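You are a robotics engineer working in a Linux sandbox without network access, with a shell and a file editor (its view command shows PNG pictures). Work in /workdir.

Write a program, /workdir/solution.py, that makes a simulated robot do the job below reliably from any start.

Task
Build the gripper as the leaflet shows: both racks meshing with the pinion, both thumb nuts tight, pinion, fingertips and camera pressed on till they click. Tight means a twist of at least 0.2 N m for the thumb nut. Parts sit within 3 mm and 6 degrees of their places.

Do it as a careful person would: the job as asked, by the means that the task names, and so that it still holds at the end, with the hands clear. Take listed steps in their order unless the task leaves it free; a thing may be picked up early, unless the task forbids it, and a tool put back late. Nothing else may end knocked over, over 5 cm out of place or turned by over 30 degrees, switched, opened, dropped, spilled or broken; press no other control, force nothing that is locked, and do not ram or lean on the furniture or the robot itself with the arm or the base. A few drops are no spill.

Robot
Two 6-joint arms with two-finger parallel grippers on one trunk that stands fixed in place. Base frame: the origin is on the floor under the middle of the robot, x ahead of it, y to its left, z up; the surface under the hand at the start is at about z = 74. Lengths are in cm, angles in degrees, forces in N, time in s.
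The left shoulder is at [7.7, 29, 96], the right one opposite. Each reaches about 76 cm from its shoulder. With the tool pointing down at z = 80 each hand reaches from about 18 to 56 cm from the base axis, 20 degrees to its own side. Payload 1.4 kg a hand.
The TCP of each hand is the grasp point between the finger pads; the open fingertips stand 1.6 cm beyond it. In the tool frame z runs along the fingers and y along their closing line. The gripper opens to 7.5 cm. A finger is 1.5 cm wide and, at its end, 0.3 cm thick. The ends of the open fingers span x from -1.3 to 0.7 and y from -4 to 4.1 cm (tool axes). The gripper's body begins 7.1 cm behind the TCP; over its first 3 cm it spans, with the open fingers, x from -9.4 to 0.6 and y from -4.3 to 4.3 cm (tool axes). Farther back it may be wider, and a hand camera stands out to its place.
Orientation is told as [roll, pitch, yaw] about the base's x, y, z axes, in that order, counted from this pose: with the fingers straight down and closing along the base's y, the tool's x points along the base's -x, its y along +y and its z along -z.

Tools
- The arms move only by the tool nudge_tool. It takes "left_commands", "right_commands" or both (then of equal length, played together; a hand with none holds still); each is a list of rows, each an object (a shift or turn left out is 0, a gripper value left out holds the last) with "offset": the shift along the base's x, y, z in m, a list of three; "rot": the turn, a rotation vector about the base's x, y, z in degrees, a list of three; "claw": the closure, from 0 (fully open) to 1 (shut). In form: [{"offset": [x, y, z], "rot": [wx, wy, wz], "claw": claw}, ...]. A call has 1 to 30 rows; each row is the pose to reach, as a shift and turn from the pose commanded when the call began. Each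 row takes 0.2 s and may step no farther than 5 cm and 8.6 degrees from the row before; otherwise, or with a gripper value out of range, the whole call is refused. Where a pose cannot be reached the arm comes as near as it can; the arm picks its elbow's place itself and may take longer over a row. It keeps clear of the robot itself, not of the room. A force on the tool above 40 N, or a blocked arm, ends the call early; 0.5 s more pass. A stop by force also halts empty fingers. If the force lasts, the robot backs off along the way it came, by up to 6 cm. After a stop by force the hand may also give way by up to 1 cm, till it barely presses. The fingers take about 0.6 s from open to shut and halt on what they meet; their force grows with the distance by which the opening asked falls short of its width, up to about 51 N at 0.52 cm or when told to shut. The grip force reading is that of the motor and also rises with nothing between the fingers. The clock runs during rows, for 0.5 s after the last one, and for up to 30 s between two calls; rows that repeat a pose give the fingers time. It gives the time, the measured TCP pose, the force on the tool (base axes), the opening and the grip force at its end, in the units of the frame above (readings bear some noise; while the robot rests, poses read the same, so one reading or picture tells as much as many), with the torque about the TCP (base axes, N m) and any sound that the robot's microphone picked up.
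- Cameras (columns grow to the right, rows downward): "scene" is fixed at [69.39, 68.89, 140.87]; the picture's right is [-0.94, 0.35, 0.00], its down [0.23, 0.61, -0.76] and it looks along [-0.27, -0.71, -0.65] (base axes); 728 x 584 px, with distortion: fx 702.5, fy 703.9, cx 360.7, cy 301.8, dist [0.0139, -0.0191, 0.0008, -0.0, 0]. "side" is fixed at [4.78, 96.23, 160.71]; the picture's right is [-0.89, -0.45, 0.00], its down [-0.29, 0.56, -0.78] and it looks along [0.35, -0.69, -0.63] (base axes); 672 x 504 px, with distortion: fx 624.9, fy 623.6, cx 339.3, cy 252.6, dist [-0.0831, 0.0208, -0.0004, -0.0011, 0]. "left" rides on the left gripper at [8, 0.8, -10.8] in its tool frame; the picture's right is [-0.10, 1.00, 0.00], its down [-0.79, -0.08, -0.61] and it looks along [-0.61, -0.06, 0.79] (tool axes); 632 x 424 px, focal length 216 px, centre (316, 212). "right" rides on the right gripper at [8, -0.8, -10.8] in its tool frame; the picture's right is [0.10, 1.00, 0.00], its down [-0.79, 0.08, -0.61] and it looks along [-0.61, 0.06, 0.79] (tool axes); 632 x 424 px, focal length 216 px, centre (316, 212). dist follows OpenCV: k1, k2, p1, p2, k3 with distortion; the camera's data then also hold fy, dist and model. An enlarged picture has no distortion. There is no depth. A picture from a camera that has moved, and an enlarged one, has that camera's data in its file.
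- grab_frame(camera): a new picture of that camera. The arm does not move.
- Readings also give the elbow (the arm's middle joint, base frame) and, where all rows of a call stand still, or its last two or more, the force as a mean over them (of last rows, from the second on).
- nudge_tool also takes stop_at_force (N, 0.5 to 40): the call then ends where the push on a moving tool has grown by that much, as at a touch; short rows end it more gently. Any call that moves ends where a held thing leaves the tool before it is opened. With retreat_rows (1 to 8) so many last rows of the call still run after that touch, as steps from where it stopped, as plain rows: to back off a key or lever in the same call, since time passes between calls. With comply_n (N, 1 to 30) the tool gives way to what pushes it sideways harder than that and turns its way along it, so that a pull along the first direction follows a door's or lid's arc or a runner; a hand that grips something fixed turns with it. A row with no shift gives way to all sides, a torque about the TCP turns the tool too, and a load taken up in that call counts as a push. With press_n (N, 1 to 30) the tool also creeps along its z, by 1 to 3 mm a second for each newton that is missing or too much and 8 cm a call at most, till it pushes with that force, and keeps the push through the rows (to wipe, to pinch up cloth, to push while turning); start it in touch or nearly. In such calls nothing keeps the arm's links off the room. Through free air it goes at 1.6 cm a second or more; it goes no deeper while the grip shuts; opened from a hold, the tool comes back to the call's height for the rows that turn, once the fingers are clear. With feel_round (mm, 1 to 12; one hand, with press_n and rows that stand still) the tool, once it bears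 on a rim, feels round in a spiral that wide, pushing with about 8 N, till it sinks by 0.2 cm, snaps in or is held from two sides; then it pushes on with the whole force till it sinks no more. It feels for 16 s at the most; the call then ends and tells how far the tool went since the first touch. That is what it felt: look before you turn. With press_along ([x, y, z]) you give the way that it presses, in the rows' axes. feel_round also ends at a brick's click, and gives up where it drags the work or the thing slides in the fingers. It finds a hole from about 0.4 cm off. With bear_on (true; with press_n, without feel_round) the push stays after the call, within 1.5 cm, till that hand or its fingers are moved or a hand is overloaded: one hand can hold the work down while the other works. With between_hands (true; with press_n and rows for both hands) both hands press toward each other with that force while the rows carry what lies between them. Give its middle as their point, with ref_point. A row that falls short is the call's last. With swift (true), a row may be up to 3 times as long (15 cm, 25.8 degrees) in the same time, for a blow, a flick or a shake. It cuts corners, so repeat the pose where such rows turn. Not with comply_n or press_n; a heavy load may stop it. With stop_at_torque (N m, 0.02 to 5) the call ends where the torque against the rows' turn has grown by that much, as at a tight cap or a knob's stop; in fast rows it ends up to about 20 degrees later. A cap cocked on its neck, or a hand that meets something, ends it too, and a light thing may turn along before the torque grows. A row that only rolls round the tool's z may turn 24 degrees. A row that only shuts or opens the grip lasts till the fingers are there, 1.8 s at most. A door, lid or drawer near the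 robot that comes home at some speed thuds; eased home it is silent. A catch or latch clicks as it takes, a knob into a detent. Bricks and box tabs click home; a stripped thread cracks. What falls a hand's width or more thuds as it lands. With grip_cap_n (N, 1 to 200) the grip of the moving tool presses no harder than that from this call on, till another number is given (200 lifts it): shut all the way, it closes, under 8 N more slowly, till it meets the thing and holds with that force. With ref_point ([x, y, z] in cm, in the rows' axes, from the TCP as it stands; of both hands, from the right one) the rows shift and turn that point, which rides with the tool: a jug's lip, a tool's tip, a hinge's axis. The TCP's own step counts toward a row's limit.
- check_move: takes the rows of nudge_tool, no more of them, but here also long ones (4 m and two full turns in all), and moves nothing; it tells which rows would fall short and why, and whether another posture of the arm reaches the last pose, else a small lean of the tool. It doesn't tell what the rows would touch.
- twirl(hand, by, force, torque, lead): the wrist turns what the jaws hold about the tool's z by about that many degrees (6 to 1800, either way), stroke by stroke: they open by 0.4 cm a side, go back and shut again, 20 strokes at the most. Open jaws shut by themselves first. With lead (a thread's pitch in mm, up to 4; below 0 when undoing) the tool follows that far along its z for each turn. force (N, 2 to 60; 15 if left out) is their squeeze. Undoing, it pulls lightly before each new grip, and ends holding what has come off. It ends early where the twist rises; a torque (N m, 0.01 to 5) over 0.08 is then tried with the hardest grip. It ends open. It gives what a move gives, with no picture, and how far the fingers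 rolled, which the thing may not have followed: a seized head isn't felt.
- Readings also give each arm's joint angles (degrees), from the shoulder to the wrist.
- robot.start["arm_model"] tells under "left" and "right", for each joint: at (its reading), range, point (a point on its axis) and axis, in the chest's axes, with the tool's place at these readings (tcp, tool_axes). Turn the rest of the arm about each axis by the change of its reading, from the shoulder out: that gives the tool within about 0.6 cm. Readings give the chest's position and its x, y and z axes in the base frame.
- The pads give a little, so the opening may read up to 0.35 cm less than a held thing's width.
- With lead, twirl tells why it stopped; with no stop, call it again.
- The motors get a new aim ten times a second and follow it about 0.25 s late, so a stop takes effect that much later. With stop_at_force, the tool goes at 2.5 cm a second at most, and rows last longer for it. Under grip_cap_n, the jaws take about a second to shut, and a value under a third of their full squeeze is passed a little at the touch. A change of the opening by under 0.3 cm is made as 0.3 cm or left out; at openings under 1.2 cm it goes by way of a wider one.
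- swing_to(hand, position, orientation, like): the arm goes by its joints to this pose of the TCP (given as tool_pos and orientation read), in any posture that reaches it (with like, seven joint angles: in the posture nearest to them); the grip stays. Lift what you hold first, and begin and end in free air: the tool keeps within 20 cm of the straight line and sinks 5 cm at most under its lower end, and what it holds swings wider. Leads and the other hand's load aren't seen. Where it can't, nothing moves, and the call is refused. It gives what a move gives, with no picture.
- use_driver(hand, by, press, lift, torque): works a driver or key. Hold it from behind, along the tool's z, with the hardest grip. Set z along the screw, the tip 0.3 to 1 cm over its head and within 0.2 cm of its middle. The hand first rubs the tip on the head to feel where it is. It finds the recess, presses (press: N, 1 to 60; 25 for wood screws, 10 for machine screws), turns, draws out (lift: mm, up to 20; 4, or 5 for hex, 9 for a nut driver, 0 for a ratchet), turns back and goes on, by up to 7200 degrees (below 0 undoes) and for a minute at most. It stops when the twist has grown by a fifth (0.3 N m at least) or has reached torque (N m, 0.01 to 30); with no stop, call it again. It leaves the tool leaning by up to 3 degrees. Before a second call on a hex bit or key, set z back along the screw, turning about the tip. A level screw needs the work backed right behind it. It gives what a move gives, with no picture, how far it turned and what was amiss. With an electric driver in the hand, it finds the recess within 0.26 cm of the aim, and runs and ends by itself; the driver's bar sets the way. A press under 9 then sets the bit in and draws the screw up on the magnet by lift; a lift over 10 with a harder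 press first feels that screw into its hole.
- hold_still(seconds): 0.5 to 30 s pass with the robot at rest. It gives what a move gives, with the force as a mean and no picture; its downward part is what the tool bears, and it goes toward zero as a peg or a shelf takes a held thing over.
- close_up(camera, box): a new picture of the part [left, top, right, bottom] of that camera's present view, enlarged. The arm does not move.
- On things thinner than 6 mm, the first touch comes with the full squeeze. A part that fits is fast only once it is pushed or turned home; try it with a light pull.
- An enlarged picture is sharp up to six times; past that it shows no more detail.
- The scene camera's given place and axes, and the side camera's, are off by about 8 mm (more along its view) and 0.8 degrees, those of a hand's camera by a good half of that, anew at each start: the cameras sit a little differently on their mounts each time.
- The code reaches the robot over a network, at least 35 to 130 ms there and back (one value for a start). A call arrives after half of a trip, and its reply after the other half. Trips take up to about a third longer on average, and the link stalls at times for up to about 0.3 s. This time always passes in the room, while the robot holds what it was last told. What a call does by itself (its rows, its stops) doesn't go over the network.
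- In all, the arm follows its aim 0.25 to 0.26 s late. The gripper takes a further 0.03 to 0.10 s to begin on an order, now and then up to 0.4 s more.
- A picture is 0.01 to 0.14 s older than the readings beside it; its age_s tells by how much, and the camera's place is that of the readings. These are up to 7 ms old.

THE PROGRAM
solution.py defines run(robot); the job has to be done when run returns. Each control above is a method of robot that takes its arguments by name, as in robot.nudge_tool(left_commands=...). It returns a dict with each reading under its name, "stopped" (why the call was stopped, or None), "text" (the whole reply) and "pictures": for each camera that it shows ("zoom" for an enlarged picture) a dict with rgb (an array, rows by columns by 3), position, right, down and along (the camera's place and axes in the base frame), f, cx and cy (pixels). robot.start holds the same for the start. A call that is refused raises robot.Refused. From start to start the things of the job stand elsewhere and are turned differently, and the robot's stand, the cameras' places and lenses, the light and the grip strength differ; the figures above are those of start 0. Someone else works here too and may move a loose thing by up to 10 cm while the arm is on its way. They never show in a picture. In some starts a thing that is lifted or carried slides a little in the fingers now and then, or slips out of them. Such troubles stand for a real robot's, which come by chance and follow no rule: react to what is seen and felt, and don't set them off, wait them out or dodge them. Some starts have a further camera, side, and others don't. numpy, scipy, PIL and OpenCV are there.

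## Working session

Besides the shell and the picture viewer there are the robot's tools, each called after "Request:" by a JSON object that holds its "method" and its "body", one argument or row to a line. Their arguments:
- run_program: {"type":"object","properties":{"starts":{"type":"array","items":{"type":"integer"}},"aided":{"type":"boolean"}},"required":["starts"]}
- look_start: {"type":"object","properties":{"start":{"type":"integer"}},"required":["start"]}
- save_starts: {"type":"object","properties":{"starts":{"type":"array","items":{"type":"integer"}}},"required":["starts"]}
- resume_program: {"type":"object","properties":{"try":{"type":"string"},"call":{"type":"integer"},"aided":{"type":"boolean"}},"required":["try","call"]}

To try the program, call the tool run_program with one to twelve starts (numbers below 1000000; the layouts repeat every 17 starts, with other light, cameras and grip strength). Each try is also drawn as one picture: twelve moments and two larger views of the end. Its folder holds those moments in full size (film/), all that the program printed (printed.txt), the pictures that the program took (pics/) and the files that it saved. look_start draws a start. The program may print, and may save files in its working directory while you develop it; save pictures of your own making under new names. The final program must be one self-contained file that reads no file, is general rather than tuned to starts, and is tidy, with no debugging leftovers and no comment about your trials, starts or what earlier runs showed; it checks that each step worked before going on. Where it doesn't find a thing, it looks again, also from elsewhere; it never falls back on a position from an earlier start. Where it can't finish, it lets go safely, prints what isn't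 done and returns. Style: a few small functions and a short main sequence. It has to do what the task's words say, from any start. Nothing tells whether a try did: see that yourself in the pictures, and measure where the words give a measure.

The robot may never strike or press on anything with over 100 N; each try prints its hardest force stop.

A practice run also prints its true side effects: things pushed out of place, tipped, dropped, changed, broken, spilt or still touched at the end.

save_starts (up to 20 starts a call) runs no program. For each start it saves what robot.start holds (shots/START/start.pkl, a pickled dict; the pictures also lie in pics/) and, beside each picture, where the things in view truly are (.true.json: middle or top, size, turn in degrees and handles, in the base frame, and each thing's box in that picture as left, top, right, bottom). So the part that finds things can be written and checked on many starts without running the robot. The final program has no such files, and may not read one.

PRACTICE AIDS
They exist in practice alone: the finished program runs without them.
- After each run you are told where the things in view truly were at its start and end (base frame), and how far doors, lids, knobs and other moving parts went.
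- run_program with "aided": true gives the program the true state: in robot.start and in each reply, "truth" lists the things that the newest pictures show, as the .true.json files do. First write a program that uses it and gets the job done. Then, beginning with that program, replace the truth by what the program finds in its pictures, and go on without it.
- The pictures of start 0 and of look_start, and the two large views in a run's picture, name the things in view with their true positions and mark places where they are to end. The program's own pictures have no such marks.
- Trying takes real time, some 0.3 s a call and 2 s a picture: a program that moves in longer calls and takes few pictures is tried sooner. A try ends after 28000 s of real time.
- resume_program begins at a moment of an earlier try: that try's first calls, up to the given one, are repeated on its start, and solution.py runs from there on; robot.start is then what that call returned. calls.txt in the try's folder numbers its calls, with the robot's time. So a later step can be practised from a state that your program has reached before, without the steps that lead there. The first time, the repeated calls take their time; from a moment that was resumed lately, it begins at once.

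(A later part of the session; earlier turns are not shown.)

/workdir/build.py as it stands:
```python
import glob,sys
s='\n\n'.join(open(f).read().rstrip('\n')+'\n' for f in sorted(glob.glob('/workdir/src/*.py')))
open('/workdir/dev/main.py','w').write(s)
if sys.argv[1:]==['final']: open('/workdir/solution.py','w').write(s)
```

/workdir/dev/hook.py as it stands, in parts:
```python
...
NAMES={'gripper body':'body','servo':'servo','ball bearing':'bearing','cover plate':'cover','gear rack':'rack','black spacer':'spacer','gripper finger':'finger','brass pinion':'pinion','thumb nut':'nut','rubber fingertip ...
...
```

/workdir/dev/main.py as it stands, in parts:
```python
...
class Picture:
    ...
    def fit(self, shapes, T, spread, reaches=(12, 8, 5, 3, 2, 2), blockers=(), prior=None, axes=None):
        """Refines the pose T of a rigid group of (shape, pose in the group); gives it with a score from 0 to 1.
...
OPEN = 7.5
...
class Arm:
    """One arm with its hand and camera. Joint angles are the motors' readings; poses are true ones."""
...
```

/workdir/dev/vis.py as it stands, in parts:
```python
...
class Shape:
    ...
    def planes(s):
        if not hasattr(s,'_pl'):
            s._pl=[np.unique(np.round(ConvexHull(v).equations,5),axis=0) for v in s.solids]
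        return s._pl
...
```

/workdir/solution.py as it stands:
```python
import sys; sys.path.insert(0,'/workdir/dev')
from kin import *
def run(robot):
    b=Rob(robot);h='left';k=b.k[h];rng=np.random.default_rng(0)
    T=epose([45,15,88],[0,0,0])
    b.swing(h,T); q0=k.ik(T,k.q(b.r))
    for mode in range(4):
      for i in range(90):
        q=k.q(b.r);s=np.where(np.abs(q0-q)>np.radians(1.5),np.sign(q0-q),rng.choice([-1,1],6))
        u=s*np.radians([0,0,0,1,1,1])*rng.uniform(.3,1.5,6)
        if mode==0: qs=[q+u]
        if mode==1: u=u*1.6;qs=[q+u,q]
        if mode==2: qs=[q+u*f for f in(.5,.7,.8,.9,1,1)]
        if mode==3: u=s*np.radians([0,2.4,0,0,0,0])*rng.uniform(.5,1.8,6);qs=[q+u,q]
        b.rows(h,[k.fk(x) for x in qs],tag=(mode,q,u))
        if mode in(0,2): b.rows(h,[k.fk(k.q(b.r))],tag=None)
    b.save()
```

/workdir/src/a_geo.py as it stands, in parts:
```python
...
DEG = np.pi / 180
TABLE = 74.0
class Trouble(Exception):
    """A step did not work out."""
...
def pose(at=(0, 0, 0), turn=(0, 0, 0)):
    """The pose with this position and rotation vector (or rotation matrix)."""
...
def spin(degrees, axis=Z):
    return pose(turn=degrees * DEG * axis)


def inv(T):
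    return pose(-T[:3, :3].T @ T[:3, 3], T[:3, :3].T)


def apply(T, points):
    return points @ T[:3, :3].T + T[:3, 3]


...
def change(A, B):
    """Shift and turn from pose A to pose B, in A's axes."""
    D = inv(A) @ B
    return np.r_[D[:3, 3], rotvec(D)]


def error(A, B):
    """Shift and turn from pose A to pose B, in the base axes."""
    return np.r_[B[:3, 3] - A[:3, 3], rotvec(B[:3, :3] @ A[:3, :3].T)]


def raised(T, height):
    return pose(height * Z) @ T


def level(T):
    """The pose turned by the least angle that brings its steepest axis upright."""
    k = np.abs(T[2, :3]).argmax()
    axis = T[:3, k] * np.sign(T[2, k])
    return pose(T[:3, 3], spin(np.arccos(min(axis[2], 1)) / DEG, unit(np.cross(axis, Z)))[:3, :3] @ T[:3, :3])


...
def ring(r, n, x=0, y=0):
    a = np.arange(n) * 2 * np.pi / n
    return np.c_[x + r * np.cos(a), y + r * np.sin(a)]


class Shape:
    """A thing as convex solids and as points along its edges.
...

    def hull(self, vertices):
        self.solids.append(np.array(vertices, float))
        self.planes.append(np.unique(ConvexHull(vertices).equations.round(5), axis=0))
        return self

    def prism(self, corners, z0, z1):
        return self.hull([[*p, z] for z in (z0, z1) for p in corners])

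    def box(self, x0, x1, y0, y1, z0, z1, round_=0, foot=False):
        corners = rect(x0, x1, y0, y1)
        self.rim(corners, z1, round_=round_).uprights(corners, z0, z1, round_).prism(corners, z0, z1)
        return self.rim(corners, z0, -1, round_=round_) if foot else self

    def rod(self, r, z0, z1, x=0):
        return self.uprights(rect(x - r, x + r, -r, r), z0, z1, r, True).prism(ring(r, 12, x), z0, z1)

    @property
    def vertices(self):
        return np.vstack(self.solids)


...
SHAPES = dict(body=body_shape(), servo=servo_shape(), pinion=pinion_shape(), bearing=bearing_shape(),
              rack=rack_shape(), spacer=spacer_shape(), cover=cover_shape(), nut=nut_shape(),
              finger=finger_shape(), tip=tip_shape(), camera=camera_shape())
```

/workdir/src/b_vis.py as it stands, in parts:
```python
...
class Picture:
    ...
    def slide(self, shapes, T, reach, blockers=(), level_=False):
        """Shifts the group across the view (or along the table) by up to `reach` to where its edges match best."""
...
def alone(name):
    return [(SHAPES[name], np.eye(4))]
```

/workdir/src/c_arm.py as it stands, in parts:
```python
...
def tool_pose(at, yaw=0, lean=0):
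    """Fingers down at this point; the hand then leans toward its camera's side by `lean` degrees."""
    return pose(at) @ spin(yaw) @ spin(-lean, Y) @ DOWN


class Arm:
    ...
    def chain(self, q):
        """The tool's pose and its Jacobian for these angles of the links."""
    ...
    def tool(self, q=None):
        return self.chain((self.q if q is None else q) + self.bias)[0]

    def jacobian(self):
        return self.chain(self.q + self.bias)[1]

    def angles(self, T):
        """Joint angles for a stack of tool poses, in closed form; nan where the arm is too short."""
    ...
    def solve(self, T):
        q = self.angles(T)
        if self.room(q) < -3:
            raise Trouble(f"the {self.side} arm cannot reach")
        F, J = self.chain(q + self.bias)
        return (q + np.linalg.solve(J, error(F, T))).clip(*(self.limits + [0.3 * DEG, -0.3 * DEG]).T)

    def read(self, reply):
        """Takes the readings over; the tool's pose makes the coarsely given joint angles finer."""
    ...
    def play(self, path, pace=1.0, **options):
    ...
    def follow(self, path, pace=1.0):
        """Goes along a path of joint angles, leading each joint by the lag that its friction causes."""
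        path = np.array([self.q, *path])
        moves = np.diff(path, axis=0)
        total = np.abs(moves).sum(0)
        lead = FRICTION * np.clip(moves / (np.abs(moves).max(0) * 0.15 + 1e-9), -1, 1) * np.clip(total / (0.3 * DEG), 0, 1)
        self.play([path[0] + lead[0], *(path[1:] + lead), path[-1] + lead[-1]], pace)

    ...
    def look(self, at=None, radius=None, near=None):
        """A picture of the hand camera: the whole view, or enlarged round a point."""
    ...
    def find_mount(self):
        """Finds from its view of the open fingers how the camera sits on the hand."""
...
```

View /workdir/m.png

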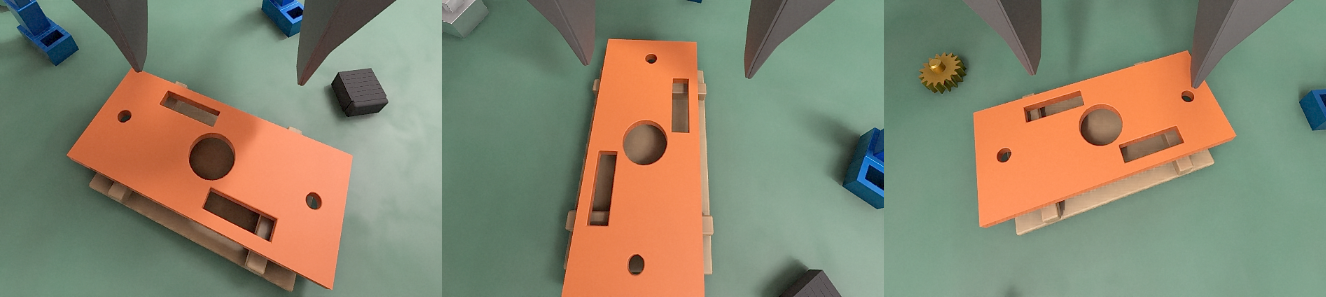

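```bash
cd /workdir && python3 - <<'E'
import re
s=open('src/a_geo.py').read()
s+='''STANDS = dict(bearing=(1.2, Shape().rod(1.7, -1.2, -0.75).rod(0.6, -0.75, 0).rod(0.35, 0, 0.5)),
              cover=(1.4, Shape().box(-5.4, 5.4, -3.6, 3.6, -1.4, -0.9).box(-4, -2.8, -3.5, 3.5, -0.9, 0)
                     .box(2.8, 4, -3.5, 3.5, -0.9, 0)))
'''
s=s.replace('''    @property
    def vertices(self):
        return np.vstack(self.solids)
''','''    def hull(self, vertices):
        self.solids.append(np.array(vertices, float))
        self.planes.append(np.unique(ConvexHull(vertices).equations.round(5), axis=0))
        self.vertices = np.vstack(self.solids)
        self.middle = (self.vertices.min(0) + self.vertices.max(0)) / 2
        self.radius = np.linalg.norm(self.vertices - self.middle, axis=1).max()
        return self

    def distance(self, points):
        """Roughly how far outside the shape these points lie."""
        return np.min([(points @ planes[:, :3].T + planes[:, 3]).max(-1) for planes in self.planes], 0)
''')
s=s.replace('''    def hull(self, vertices):
        self.solids.append(np.array(vertices, float))
        self.planes.append(np.unique(ConvexHull(vertices).equations.round(5), axis=0))
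        return self

''','',1)
open('src/a_geo.py','w').write(s)
E
cat > src/d_world.py <<'E'
# ---------------------------------------------------------------- what stands on the table

def hand_points(gap):
    """Points on the hand, its camera and its wrist in the tool frame, and the room that each needs."""
    points = []
    for z in (1.55, 1.0, 0.4, -0.3, -1.2, -2.2, -3.2, -4.3, -5.6):
        back = np.interp(z, (-7.1, -4.3, -1.2, 1.55), (-6.2, -4.33, -2.57, -0.6))
        thick = np.interp(z, (-4.3, -1.2, 1.55), (2.0, 0.76, 0.28))
        for x, k in product(np.linspace(back, 0.66, int((0.66 - back) / (0.75 - 0.1 * z)) + 2), (1, -1)):
            points += [(x, k * (gap / 2 + t), z) for t in (0, thick)]
    points += product(np.linspace(-9.4, 0.6, 8), np.linspace(-4.6, 4.6, 7), (-7.1,))
    points += [(-4.4 + x, y, z) for z in range(-9, -25, -2) for x, y in ring(4.8, 14)]
    down, along = np.array([-0.79, 0, -0.61]), np.array([-0.61, 0, 0.79])
    points += [[8, y, -10.8] + a * down + b * along
               for y, a, b in product(np.linspace(-3, 3, 5), (-2.1, -0.7, 0.7, 2.1), (0, -2.3))]
    points = np.array(points)
    return points, np.clip(0.07 * (1.55 - points[:, 2]), 0, 0.6)


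class Thing:
    """A part or a stand, with its pose in the base frame."""

    def __init__(self, name, T, shape=None):
        self.name, self.T, self.shape = name, T, shape or SHAPES[name]

    @property
    def middle(self):
        return apply(self.T, self.shape.middle)


class Table:
    """The loose parts, the body with the parts built in so far, and whatever else is in the way."""

    def __init__(self):
        self.loose, self.stands, self.built = [], [], [("body", np.eye(4))]
        self.body = None
        self.heights = np.zeros((100, 160), np.float32)

    def things(self, but=None):
        built = [Thing(name, self.body @ at) for name, at in self.built] if self.body is not None else []
        return [thing for thing in self.loose + self.stands + built if thing is not but]

    def assembly(self):
        return [(SHAPES[name], at) for name, at in self.built]

    def cell(self, points):
        return tuple(np.clip(np.round(points[..., k] + 80 * k).astype(int), 0, self.heights.shape[k] - 1) for k in (0, 1))

    def clearance(self, points, room, things):
        """How much more than the room they need the points keep from the table and from these things."""
        least = (points[:, 2] - room - TABLE - self.heights[self.cell(points)]).min() + 0.1
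        for thing in things:
            near = np.linalg.norm(points - thing.middle, axis=1) < thing.shape.radius + 3
            if near.any():
                least = min(least, (thing.shape.distance(apply(inv(thing.T), points[near])) - room[near]).min())
        return least

    def travel(self, arm, T, load=None):
        """Takes the hand to pose T, in an arc just high enough to clear all things. `load` is in the tool frame."""
        points, room = hand_points(arm.gap)
        if load is not None:
            extra = apply(load.T, load.shape.points[::6, :3])
            points, room = np.vstack([points, extra]), np.r_[room, np.zeros(len(extra))]
        things, goal = self.things(), arm.solve(T)
        needed = min(2.0, *(self.clearance(apply(end, points), room, things) - 0.3 for end in (arm.tool(), T)))
        up = np.sign(arm.jacobian()[2, 1]) * np.eye(6)[1]
        for lift in np.array([0, 3, 6, 10, 14, 19, 25]) * DEG:
            corners = np.array([arm.q, arm.q + lift * up, goal + lift * up, goal])
            corners[:, 1] = corners[:, 1].clip(*arm.limits[1] + [DEG, -DEG])
            path = [a + (b - a) * s for a, b in zip(corners, corners[1:]) if np.any(a != b)
                    for s in np.linspace(0, 1, int((np.abs(b - a) * [1.5, 1.5, 1, 1, 1, 0.6]).max() / (4.5 * DEG)) + 2)[1:]]
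            if all(self.clearance(apply(arm.tool(q), points), room, things) > needed for q in path):
                break
        arm.follow(path)
E
cat > src/e_find.py <<'E'
# ---------------------------------------------------------------- finding things

def measure(arm, shapes, T, spread, slide=0.0, blockers=()):
    """Looks closely at a group of shapes that should be near pose T; gives its pose and a score."""
    corners = np.vstack([apply(T @ at, shape.vertices) for shape, at in shapes])
    middle = (corners.min(0) + corners.max(0)) / 2
    picture = arm.look(middle, 0.85 * np.linalg.norm(corners - middle, axis=1).max() + slide)
    start = picture.slide(shapes, T, slide, blockers, level_=True)[0] if slide else T
    return picture.fit(shapes, start, spread, blockers=blockers, prior=start, axes=np.eye(4))


def views_of(arm, point, count):
    """Arm postures, as unlike each other as can be, from which the camera sees the point well."""
    random, found = np.random.default_rng(0), []
    for _ in range(1500):
        at = [*point[:2], TABLE] + random.uniform([-22, -18, 14], [6, 18, 22])
        T = tool_pose(at, random.uniform(-130, 130), random.uniform(-25, 35))
        seen, q = apply(inv(T @ arm.mount), point), arm.angles(T)
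        in_view = abs(seen[0]) < 0.6 * seen[2] and -0.55 * seen[2] < seen[1] < 0.25 * seen[2]
        if in_view and np.linalg.norm(seen) < 36 and at[0] > 25 and arm.room(q) > 10 and q[2] > 45 * DEG:
            found.append(q)
    chosen = [min(found, key=lambda q: np.abs(q - arm.q).sum())]
    while len(chosen) < count:
        chosen.append(max(found, key=lambda q: np.linalg.norm((chosen - q) * [2, 2, 2, 1.5, 1.5, 0.7], axis=1).min()))
    return sorted(chosen, key=lambda q: q[5])


def adjust(arms, sightings, marks):
    """Fits the joints' offsets and the marks' places to sightings: (arm, angles, mark, its pose in the camera)."""
    def placed(x):
        return [pose([dx, dy, 0]) @ T @ spin(turn) for T, (dx, dy, turn) in zip(marks, x[12:].reshape(-1, 3))]

    def misfit(x):
        bias, places = dict(zip(arms, x[:12].reshape(2, 6))), placed(x)
        misses = [change(places[mark], arm.chain(q + bias[arm])[0] @ arm.mount @ seen) / np.repeat([0.12, 0.3 * DEG], 3)
                  for arm, q, mark, seen in sightings]
        return np.concatenate([*misses, x[:12] / (2 * DEG), x[12:] / 10])
    x = least_squares(misfit, np.r_[arms[0].bias, arms[1].bias, np.zeros(3 * len(marks))], loss="soft_l1", x_scale="jac").x
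    arms[0].bias, arms[1].bias, marks[:] = x[:6], x[6:12], placed(x)
E
cat > src/f_plan.py <<'E'
# ---------------------------------------------------------------- choosing hands and grasps

# Where a part can be pinched: the closing axis, the width and the point.
GRIPS = dict(body=[(Y, 5.8, (0, 0, 2.5))],
             servo=[(Y, 2.0, (1, 0, 3.45))],
             pinion=[(Y, 2.7, (0, 0, 0.72))],
             bearing=[(Y, 2.2, (0, 0, 0.62))],
             rack=[(Y, 0.81, (1.79, 0, 3.7)), (X, 1.14, (1.79, 0, 3.7))],
             spacer=[(Y, 1.4, (0, 0, 1.5))],
             cover=[(Y, 5.8, (0, 0, 0.3))],
             nut=[(Y, 2.5, (0, 0, 0.85))],
             finger=[(X, 1.29, (0, 1.87, 2.8)), (Y, 1.77, (0, 1.87, 2.8))],
             tip=[(Y, 2.28, (0, 0, 1.4))],
             camera=[(X, 2.2, (0, 0, 1.7))])
# In how many turns about its upright axis a part looks the same.
TURNS = dict(pinion=16, bearing=24, spacer=24, nut=24, cover=2, tip=2, camera=2)


def twins(name):
    count = TURNS.get(name, 1)
    return np.array([spin(360 * k / count) for k in range(count)])


def grasps(name):
    """The tool's poses in the part's frame, all round each closing axis, and the width held at each."""
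    poses, widths = [], []
    for (axis, width, point), flip, angle in product(GRIPS[name], (1, -1), range(0, 360, 15)):
        along = spin(angle, axis)[:3, :3] @ (X if axis[2] else -Z)
        slant = abs((angle + 45) % 90 - 45) * DEG
        beyond = (0.5 - 0.6 * np.sin(slant)) / np.cos(slant)
        poses.append(pose(point + along * (beyond - 1.55), np.c_[np.cross(flip * axis, along), flip * axis, along]))
        widths.append(width)
    return np.array(poses), np.array(widths)


def laid(name, R, xy):
    """The part resting on the table with this orientation and with its middle over xy."""
    T, shape = pose(turn=R[:3, :3]), SHAPES[name]
    return pose([*(xy - apply(T, shape.middle)[:2]), TABLE - apply(T, shape.vertices)[:, 2].min()]) @ T


def free_spots(table, thing):
    """Places in easy reach that are as far as can be from all other things."""
    grid = np.array(list(product(range(26, 52, 2), range(-36, 38, 2), [TABLE + 0.3])))
    gaps = np.min([other.shape.distance(apply(inv(other.T), grid)) for other in table.things(thing)], 0)
    gaps = np.minimum(gaps, cv2.distanceTransform((table.heights == 0).astype(np.uint8), cv2.DIST_L2, 3)[table.cell(grid)])
    spots = []
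    while len(spots) < 12 and gaps.max() > thing.shape.radius + 1.5:
        spots.append(grid[gaps.argmax(), :2])
        gaps[np.linalg.norm(grid[:, :2] - spots[-1], axis=1) < 7] = 0
    return spots


def strain(arm, tools, lift):
    """How awkward these tool poses are for the arm, if it also has to rise from them; inf if out of reach."""
    cost = np.full(tools.shape[:-2], np.inf)
    lean = np.arccos(-tools[..., 2, 2].clip(-1, 1)) / DEG
    usable = (np.abs(tools[..., 2, 1]) < 0.15) & (lean < 62)
    low, high = arm.angles(tools[usable]), arm.angles(raised(tools[usable], lift))
    room = np.minimum(arm.room(low), arm.room(high))
    stretch = np.nan_to_num(50 - np.minimum(low[:, 2], high[:, 2]) / DEG).clip(0)
    cost[usable] = np.where(room > 3, (lean[usable] / 30) ** 2 + ((16 - room).clip(0) / 10) ** 2 + (stretch / 20) ** 2, np.inf)
    return cost


def fits(table, thing, T, grasp, width, spare):
    """Whether the hand, opened wider than the part by `spare`, can come down round the part at pose T."""
    if thing.shape.distance(apply(grasp, hand_points(width + 0.2)[0])).min() < 0:
        return False
    points, room = hand_points(min(width + spare, OPEN))
    return all(table.clearance(apply(raised(T @ grasp, up), points), room, table.things(thing)) > 0 for up in (0, 1.5, 3))


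def plan(table, arms, thing, seat):
    """The first move on the part's best way to its seat, which may lead by places on the table.

    Gives the arm, the part's pose (of those that look alike), the grasp, its width, where the part
    goes, and whether that is the seat.
    """
    name, (holds, widths) = thing.name, grasps(thing.name)
    upright, count = thing.T[2, 2] > 0.9, TURNS.get(name, 1)
    postures = [spin(yaw) for yaw in range(0, 360 // count, 30)]
    postures += [] if upright else [spin(yaw) @ level(thing.T) for yaw in range(0, 360, 30)]
    places = [thing.T, *(laid(name, R, xy) for xy in free_spots(table, thing) for R in postures), seat]
    poses = np.array(places)[:, None] @ twins(name)
    tools = poses[:, :, None] @ holds
    cost = np.concatenate([strain(arm, tools, 6) for arm in arms], -1)
    hull = hand_points(3)[0][ConvexHull(hand_points(3)[0]).vertices]
    cost[np.tile((tools[..., 2, :3] @ hull.T).min(-1) + tools[..., 2, 3] < TABLE - 0.1, 2)] = np.inf
    cost[-1] *= 3
    if name == "nut":
        cost[-1][np.tile(tools[-1, ..., 2, 2] > -0.99, 2)] = np.inf
    checked = set()
    while True:
        best, rest = cost.min(1), np.r_[np.full(len(places) - 1, np.inf), 0]
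        for _ in range(4):
            onward = (best + rest[:, None])[1:]
            total = best + onward.min(0) + 4
            rest[:-1] = total.min(1)[:-1]
        if rest[0] == np.inf:
            raise Trouble(f"no way to bring the {name} to its seat")
        stops, here = [], 0
        while here != len(places) - 1:
            g = total[here].argmin()
            there = onward[:, g].argmin() + 1
            stops += [(k, cost[k, :, g].argmin(), g) for k in (here, there)]
            here = there
        for k, twin, g in set(stops) - checked:
            spare = 0.7 if k == len(places) - 1 else 1.6
            if not fits(table, thing, poses[k, twin], holds[g % len(holds)], widths[g % len(holds)], spare):
                cost[k, twin, g] = np.inf
        checked.update(stops)
        if all(cost[stop] < np.inf for stop in stops):
            (_, twin, g), (there, last_twin, _) = stops[:2]
            plan.info = rest[0], len(stops) // 2, len(checked)
            return (arms[g // len(holds)], poses[0, twin], holds[g % len(holds)], widths[g % len(holds)],
                    poses[there, last_twin], len(stops) == 2)


# ---------------------------------------------------------------- the leaflet's steps

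BACK = spin(180)
RACK, STUD = pose([0, -1.875, 2.6]), pose([5.2, 0, 3.14])
FINGER, TIP = pose([1.79, -1.875, 6.1]), pose([1.79, 0, 10.1])
STEPS = [("servo", pose([0, 0, 0.33])), ("pinion", pose([0, 0, 4.25]) @ spin(-2.7)), ("bearing", pose([0, 0, 5.25])),
         ("rack", RACK), ("rack", BACK @ RACK), ("spacer", STUD), ("spacer", BACK @ STUD),
         ("cover", pose([0, 0, 5.44])), ("nut", raised(STUD, 2.95)), ("nut", BACK @ raised(STUD, 2.95)),
         ("finger", FINGER), ("finger", BACK @ FINGER), ("tip", TIP), ("tip", BACK @ TIP),
         ("camera", pose([0, -3.93, 1.72]))]
E
cat >> dev/hook.py <<'E'
import json,glob
def true_pose(t):
    n=NAMES[t['name']];yaw=t['yaw']+dict(rack=180,finger=180,tip=255).get(n,0)
    R=M.spin(yaw)
    if t['tilt']>45 or (n in('tip','camera') and t['foot_top_z'][1]-t['foot_top_z'][0]<2): R=R@(M.spin(90,M.Y) if n=='tip' else M.spin(90,M.X))
    return n,M.raised(M.laid(n,R,np.array(t['centre'][:2])),t['foot_top_z'][0]-74)
def true_things(s):
    th={}
    for f in glob.glob(f'/workdir/shots/{s%17}/pics/*.true.json'):
        for t in json.load(open(f))['things']: th[(t['name'],tuple(t['centre']))]=t
    return list(th.values())
def true_table(things):
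    tb=M.Table()
    for t in things:
        n,T=true_pose(t)
        if n=='body': tb.body=T;continue
        tb.loose.append(M.Thing(n,T))
        if n in M.STANDS: tb.stands.append(M.Thing('stand',T,M.STANDS[n][1]))
    return tb
class Fake:
    def __init__(s,n): s.start=pickle.load(open(f'/workdir/shots/{n}/start.pkl','rb'))
def show(T):
    l=np.degrees(np.arccos(np.clip(abs(T[2,2]),0,1)));return '(%.2f %.2f %.2f y%.1f t%.1f)'%(*T[:3,3],np.degrees(np.arctan2(T[1,0],T[0,0])),l)
def err(e): return '[%.1f %.1f %.1f mm|%.1f %.1f %.1f]'%(*(e[:3]*10),*np.degrees(e[3:]))
E
cat > dev/t_plan.py <<'E'
import sys,time;from hook import *
for s in map(int,sys.argv[1:]) if sys.argv[1:] else range(17):
    r=Fake(s);arms=[M.Arm(r,h) for h in('left','right')];tb=true_table(true_things(s));out=[];t0=time.time();tot=0
    for name,at in M.STEPS:
        opts=[]
        for th in [t for t in tb.loose if t.name==name]:
            try: p=M.plan(tb,arms,th,tb.body@at);opts.append((M.plan.info,th,p))
            except M.Trouble: opts.append(((99,0,0),th,None))
        info,th,p=min(opts,key=lambda o:o[0][0]);tb.loose.remove(th);tb.built.append((name,at));tot+=info[1]
        out.append(f"{name[:3]}{'X' if p is None else p[0].side[0].upper()}{info[1]}:{info[0]-4*info[1]:.0f}")
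    print(s,' '.join(out),tot,f'{time.time()-t0:.0f}s')
E
python3 build.py && cd dev && python3 t_plan.py
```

```text
0 serL2:1 pinL1:0 beaL1:0 racL1:0 racX0:99 spaL1:1 spaL1:3 covL1:1 nutL1:2 nutR2:4 finR2:0 finR2:2 tipL2:6 tipR2:8 camL3:5 22 1s
1 serL2:1 pinL1:0 beaL1:0 racL1:0 racL1:0 spaL1:0 spaL1:0 covL1:0 nutL1:0 nutR2:0 finR2:0 finL1:2 tipR2:5 tipR2:8 camL3:10 22 1s
2 serL1:0 pinL1:0 beaL1:0 racL1:0 racL1:0 spaL1:0 spaL1:0 covR1:1 nutL1:0 nutL1:0 finL1:0 finR1:1 tipR2:5 tipR1:13 camL2:5 17 1s
3 serL1:0 pinL1:0 beaL1:0 racL1:0 racL1:0 spaL1:0 spaL1:1 covR1:0 nutR1:0 nutL1:0 finR1:0 finR1:4 tipR2:4 tipR3:5 camL2:9 19 1s
4 serL1:0 pinL1:4 beaL1:0 racL1:0 racL1:4 spaL1:0 spaL1:1 covL1:4 nutL1:0 nutL2:4 finL1:0 finR2:0 tipR3:5 tipX0:99 camR2:4 19 1s
5 serL1:1 pinL1:0 beaL1:0 racL1:0 racL1:2 spaL1:0 spaL1:0 covR1:4 nutL1:0 nutR2:0 finL1:4 finR1:4 tipL2:5 tipR2:6 camL2:7 19 1s
6 serL1:0 pinL1:2 beaL1:0 racL1:0 racL2:4 spaL1:0 spaL1:1 covR1:0 nutR1:0 nutL2:4 finR1:4 finL2:4 tipL2:4 tipL3:5 camL1:9 21 1s
7 serL1:0 pinL1:0 beaL1:0 racL1:0 racL1:2 spaL1:0 spaL1:0 covL1:0 nutL1:0 nutL1:0 finL1:1 finR2:3 tipR2:4 tipR3:6 camL3:8 21 1s
8 serL2:0 pinL1:0 beaL1:0 racL1:0 racL1:0 spaL1:0 spaL1:1 covL1:0 nutR2:1 nutR1:0 finL1:0 finR1:1 tipL2:5 tipR3:4 camL3:4 22 1s
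9 serL2:2 pinL1:0 beaL1:0 racL1:0 racL1:4 spaL1:0 spaL1:0 covL1:4 nutL1:0 nutR2:0 finR2:1 finX0:99 tipL2:5 tipL2:6 camL3:8 21 1s
10 serL3:6 pinL1:0 beaL1:0 racL1:0 racL1:0 spaL1:0 spaL1:0 covL1:0 nutL1:0 nutX0:99 finL1:0 finL1:4 tipL1:9 tipR1:13 camL3:11 18 1s
11 serX0:99 pinL1:8 beaL1:9 racL2:9 racL1:4 spaL1:9 spaL1:4 covX0:99 nutX0:99 nutX0:99 finR2:9 finR2:14 tipR1:13 tipR1:13 camX0:99 13 1s
12 serL1:1 pinL1:0 beaL1:0 racL1:0 racL2:5 spaL1:0 spaL1:4 covL1:1 nutL1:0 nutL2:2 finL1:4 finR2:5 tipR1:13 tipR2:6 camL2:10 20 1s
13 serL1:0 pinL1:0 beaL1:0 racL1:0 racL1:0 spaL1:0 spaL1:0 covL1:4 nutL1:0 nutL1:0 finR2:0 finR2:0 tipR2:9 tipL2:9 camX0:99 18 1s
14 serL1:4 pinL1:0 beaL1:0 racL1:0 racL1:6 spaL1:0 spaL1:0 covL1:1 nutL1:0 nutL1:2 finR2:2 finX0:99 tipR2:8 tipX0:99 camL3:10 17 1s
15 serL1:4 pinL1:3 beaL1:4 racL1:4 racL1:1 spaL1:4 spaL1:4 covL1:9 nutX0:99 nutR2:0 finR2:5 finR2:4 tipR3:8 tipL3:9 camX0:99 20 1s
16 serL1:1 pinL1:1 beaL1:0 racL1:0 racL1:0 spaL1:0 spaL1:0 covR1:1 nutL1:0 nutL1:0 finL1:0 finR1:1 tipL3:6 tipR3:5 camL2:5 20 2s
```

```bash
cd /workdir && cat >> src/e_find.py <<'E'


def calibrate(table, arms, cover):
    """Finds each arm's joint offsets by looking at the cover plate from several postures."""
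    sightings, marks = [], [cover.T]
    for arm in arms:
        make_way(table, arms, arm)
        for k, q in enumerate(views_of(arm, cover.middle, 7)):
            table.travel(arm, arm.tool(q))
            T, score = measure(arm, alone("cover"), marks[-1], [2, 2, 2, 0.06, 0.06, 0.1], 4 if k < 3 else 1.5)
            T, score = measure(arm, alone("cover"), T, [1, 1, 1, 0.05, 0.05, 0.05])
            if score > 0.5:
                sightings.append((arm, arm.q, len(marks) - 1, inv(arm.lens.camera) @ T))
                adjust(arms, sightings, marks)
            print(arm.side, k, round(score, 2), (error(marks[-1], arm.tool() @ arm.mount @ inv(arm.lens.camera) @ T) * [10, 10, 10, 57, 57, 57]).round(1))
    cover.T = marks[-1]
E
cat >> src/d_world.py <<'E'


def make_way(table, arms, worker):
    """Sends every arm but the worker to its own side, clear of the work."""
    for arm in arms:
        side = 1 if arm.side == "left" else -1
        away = tool_pose([20, side * 54, TABLE + 24], side * 60, 10)
        if arm is not worker and np.linalg.norm(arm.tool()[:3, 3] - away[:3, 3]) > 8:
            table.travel(arm, away)
E
python3 - <<'E'
s=open('/workdir/src/c_arm.py').read()
s=s.replace("self.play([path[0] + lead[0], *(path[1:] + lead), path[-1] + lead[-1]], pace)","self.play([path[0] + lead[0], *(path[1:] + lead), *[path[-1] + lead[-1]] * 2, path[-1]], pace)")
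open('/workdir/src/c_arm.py','w').write(s)
E
cat >> dev/hook.py <<'E'
import copy
class Proxy:
    "counts calls, keeps the last truth"
    def __init__(s,robot,n=0): s._r=robot;s.start=robot.start;s.n=n;s.truth=robot.start.get('truth',[]);s.last=None;s.pics=0
    def __getattr__(s,k):
        if k.startswith('_'): raise AttributeError(k)
        f=getattr(s._r,k)
        def g(**a):
            s.n+=1;r=f(**a);s.last=r;s.pics+=k in('close_up','grab_frame')
            if r.get('truth'): s.truth=r['truth']
            return r
        return g
def save(fn,robot,state):
    for a in state['arms']: a.robot=None
    pickle.dump((robot.n,state),open(fn,'wb'))
    for a in state['arms']: a.robot=robot
    print('saved',fn,'call',robot.n)
def load(fn,robot):
    n,state=pickle.load(open(fn,'rb'));robot=Proxy(robot,n)
    for a in state['arms']: a.robot=robot
    return robot,state
def start_no(): return int(os.getcwd().split('start')[-1].split('_')[0])
E
cat > solution.py <<'E'
import sys; sys.path.insert(0,'/workdir/dev')
from hook import *
def run(robot):
    robot=Proxy(robot);t0=time.time()
    arms=[M.Arm(robot,h) for h in('left','right')];tb=true_table(true_things(start_no()))
    print([a.find_mount() for a in arms])
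    cover=[t for t in tb.loose if t.name=='cover'][0];T0=cover.T
    M.calibrate(tb,arms,cover)
    print('cover err',err(M.error(T0,cover.T)),[np.degrees(a.bias) for a in arms],time.time()-t0)
    save('cal.pkl',robot,dict(arms=arms,table=tb))
E
python3 build.py
```

```text
(no output)
```

Request:
{"method": "run_program", "body": {
  "starts": [8,2],
  "aided": true
}}

```text
start 8: the program ran to its end; ended at 89 s after 49 calls; force stops 0; side effects: none; picture: runs/012_start8/film.png
truly, at the start (base frame, cm): gripper body middle [37.3, 6.3, 77.8], turned 4.0 degrees; servo middle [27.2, 42.0, 76.2], turned -148.0 degrees; ball bearing middle [36.4, 27.1, 75.5], turned -89.0 degrees; cover plate middle [34.9, -5.3, 75.7], turned -28.0 degrees; gear rack middle [44.6, 34.1, 76.4], turned 119.0 degrees; black spacer middle [43.9, 28.3, 75.1], turned 85.0 degrees; gripper finger middle [49.1, 19.6, 77.0], turned 173.0 degrees; gear rack middle [30.6, 17.2, 76.4], turned -115.0 degrees; black spacer middle [59.5, 41.2, 75.1], turned 173.0 degrees; gripper finger middle [31.1, -16.3, 77.0], turned -160.0 degrees; brass pinion middle [44.2, 20.6, 74.9], turned -44.0 degrees; thumb nut middle [49.9, -26.1, 74.6], turned 84.0 degrees; rubber fingertip middle [34.8, -27.2, 74.7], turned -103.0 degrees; thumb nut middle [53.1, -8.0, 74.6], turned 50.0 degrees; rubber fingertip middle [47.8, -13.4, 74.7], turned 111.0 degrees; wrist camera middle [38.6, 17.4, 74.8], turned 110.0 degrees
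truly, at the end (base frame, cm): gripper body middle [37.3, 6.3, 77.8], turned 4.0 degrees; servo middle [27.2, 42.0, 76.2], turned -148.0 degrees; ball bearing middle [36.4, 27.1, 75.5], turned -89.0 degrees; cover plate middle [34.9, -5.3, 75.7], turned -28.0 degrees; gear rack middle [44.6, 34.1, 76.4], turned 119.0 degrees; black spacer middle [43.9, 28.3, 75.1], turned 85.0 degrees; gripper finger middle [49.1, 19.6, 77.0], turned 173.0 degrees; gear rack middle [30.6, 17.2, 76.4], turned -115.0 degrees; black spacer middle [59.5, 41.2, 75.1], turned 173.0 degrees; gripper finger middle [31.1, -16.3, 77.0], turned -160.0 degrees; brass pinion middle [44.2, 20.6, 74.9], turned -44.0 degrees; thumb nut middle [49.9, -26.1, 74.6], turned 84.0 degrees; rubber fingertip middle [34.8, -27.2, 74.7], turned -103.0 degrees; thumb nut middle [53.1, -8.0, 74.6], turned 50.0 degrees; rubber fingertip middle [47.8, -13.4, 74.7], turned 111.0 degrees; wrist camera middle [38.6, 17.4, 74.8], turned 110.0 degrees
[True, True]
left 0 0.87 [ 0.  -0.   0.1  0.   0.   0. ]
left 1 0.87 [ 0.3 -0.3  0.5 -0.1 -0.  -0. ]
left 2 0.87 [-0.1 -0.3  0.2  0.   0.2  0. ]
left 3 0.87 [-0.5 -1.   0.4  0.1 -0.   0.1]
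left 4 0.84 [ 0.2 -1.2  0.8  0.3 -0.3 -0.2]
left 5 0.85 [ 0.2 -2.1  0.2 -0.3 -0.2  0. ]
left 6 0.86 [ 0.1 -0.4  0.2  0.1  0.1  0.1]
right 0 0.86 [-0.1 -0.  -0.1  0.1 -0.1  0. ]
right 1 0.76 [ 0.3  0.5 -0.5 -0.6  1.6 -0.1]
right 2 0.84 [-0.3 -3.3 -0.9 -0.1  0.1 -0.3]
right 3 0.85 [-0.5 -1.8 -0.8  0.1  0.1  0. ]
right 4 0.87 [ 0.5  3.2  3.   1.2  0.3 -0. ]
right 5 0.87 [ 0.8  1.4  2.5  0.7  0.4 -0.1]
right 6 0.82 [-0.4 -1.2 -3.4 -6.4  8.8 -0.1]
cover err [-0.8 -7.6 0.0 mm|0.0 0.0 -1.5] [array([ 1.05,  0.54, -0.58, -1.16, -0.6 , -1.99]), array([-2.02,  0.38,  0.17,  1.66,  0.13, -0.81])] 65.91799807548523
saved cal.pkl call 49

start 2: the program ran to its end; ended at 83 s after 48 calls; force stops 0; side effects: none; picture: runs/012_start2/film.png
truly, at the start (base frame, cm): gripper body middle [42.4, 6.4, 77.8], turned 95.0 degrees; servo middle [19.2, 18.3, 76.2], turned -134.0 degrees; ball bearing middle [31.4, 20.1, 75.5], turned -87.0 degrees; cover plate middle [37.6, -13.4, 75.7], turned 21.0 degrees; gear rack middle [37.7, 26.6, 76.4], turned -72.0 degrees; black spacer middle [22.4, -8.3, 75.1], turned -41.0 degrees; gripper finger middle [28.2, 4.6, 77.0], turned -169.0 degrees; gear rack middle [27.2, 15.8, 76.4], turned -179.0 degrees; black spacer middle [44.2, 32.2, 75.1], turned -70.0 degrees; gripper finger middle [35.1, -30.2, 77.0], turned 83.0 degrees; brass pinion middle [37.1, 16.9, 74.9], turned 140.0 degrees; thumb nut middle [22.5, 8.3, 74.6], turned 122.0 degrees; rubber fingertip middle [51.4, -12.7, 74.7], turned -119.0 degrees; thumb nut middle [28.3, -1.3, 74.6], turned -4.0 degrees; rubber fingertip middle [17.6, -4.4, 74.7], turned -50.0 degrees; wrist camera middle [50.6, -4.8, 74.8], turned -73.0 degrees
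truly, at the end (base frame, cm): gripper body middle [42.4, 6.4, 77.8], turned 95.0 degrees; servo middle [19.2, 18.3, 76.2], turned -134.0 degrees; ball bearing middle [31.4, 20.1, 75.5], turned -87.0 degrees; cover plate middle [37.6, -13.4, 75.7], turned 21.0 degrees; gear rack middle [37.7, 26.6, 76.4], turned -72.0 degrees; black spacer middle [22.4, -8.3, 75.1], turned -41.0 degrees; gripper finger middle [28.2, 4.6, 77.0], turned -169.0 degrees; gear rack middle [27.2, 15.8, 76.4], turned -179.0 degrees; black spacer middle [44.2, 32.2, 75.1], turned -70.0 degrees; gripper finger middle [35.1, -30.2, 77.0], turned 83.0 degrees; brass pinion middle [37.1, 16.9, 74.9], turned 140.0 degrees; thumb nut middle [22.5, 8.3, 74.6], turned 122.0 degrees; rubber fingertip middle [51.4, -12.7, 74.7], turned -119.0 degrees; thumb nut middle [28.3, -1.3, 74.6], turned -4.0 degrees; rubber fingertip middle [17.6, -4.4, 74.7], turned -50.0 degrees; wrist camera middle [50.6, -4.8, 74.8], turned -73.0 degrees
[True, True]
left 0 0.87 [-0. -0. -0. -0. -0. -0.]
left 1 0.84 [ 0.6 -0.2 -0.4  0.  -0.   0.1]
left 2 0.87 [-0.6 -0.1  0.2  0.   0.   0.1]
left 3 0.86 [ 0.1 -0.9 -0.2 -0.2 -0.   0.1]
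left 4 0.86 [-0.7 -1.2  0.8 -0.3  0.2 -0.1]
left 5 0.74 [ 1.1 -0.9  2.5 -0.2  0.  -0.1]
left 6 0.84 [-1.1 -1.5  0.2 -0.4  0.1  0. ]
right 0 0.85 [ 0.   0.1 -0.  -0.   0.  -0. ]
right 1 0.88 [-0.8 -0.2  0.4  0.2  0.3  0.1]
right 2 0.85 [-1.1 -0.2  0.6  0.   0.3  0.2]
right 3 0.86 [ 0.5 -1.3 -1.3  0.3  0.2 -0.2]
right 4 0.87 [ 0.1  0.9  0.3 -0.1  0.2 -0.1]
right 5 0.87 [-1.5  3.3 -0.1  0.4  0.3  0.2]
right 6 0.89 [ 0.4  2.3 -0.2  0.   0.3 -0. ]
cover err [2.6 3.1 0.0 mm|0.0 0.0 1.2] [array([-1.21, -0.28,  1.19, -0.08, -0.46,  1.86]), array([ 0.57,  0.14, -0.07, -1.32, -0.16, -3.17])] 61.59784746170044
saved cal.pkl call 48
```

```bash
cd /workdir; ls -l --time-style=full-iso runs/012_start8/pics/*.png runs/012_start2/pics/*.png | awk '{print $7,$9}' | sed -n '1p;2p;30p;31p;33p;60p;66p'; ls runs/012_start8/pics | tail -4; tail -12 runs/012_start8/calls.txt; python3 - <<'E'
import sys;sys.path.insert(0,'dev')
from plot import *;import glob
f=sorted(glob.glob('runs/012_start8/pics/*zoom*.png'))
grid([cv2.resize(cv2.imread(x),None,fx=.6,fy=.6) for x in f[-6:]],3)
E
```

```text
00:00:00.000000000 runs/012_start2/pics/000_left.png
00:00:00.000000000 runs/012_start2/pics/000_right.png
00:00:00.000000000 runs/012_start2/pics/051_zoom.png
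00:00:00.000000000 runs/012_start2/pics/054_zoom.png
00:00:00.000000000 runs/012_start2/pics/057_zoom.png
00:00:00.000000000 runs/012_start8/pics/046_zoom.png
00:00:00.000000000 runs/012_start8/pics/057_zoom.png
060_zoom.json
060_zoom.png
061_zoom.json
061_zoom.png
38 75.3 s nudge_tool
39 75.4 s close_up
40 75.6 s close_up
41 80.7 s nudge_tool
42 80.8 s close_up
43 80.9 s close_up
44 84.8 s nudge_tool
45 84.9 s close_up
46 85.0 s close_up
47 88.9 s nudge_tool
48 89.0 s close_up
49 89.2 s close_up
```

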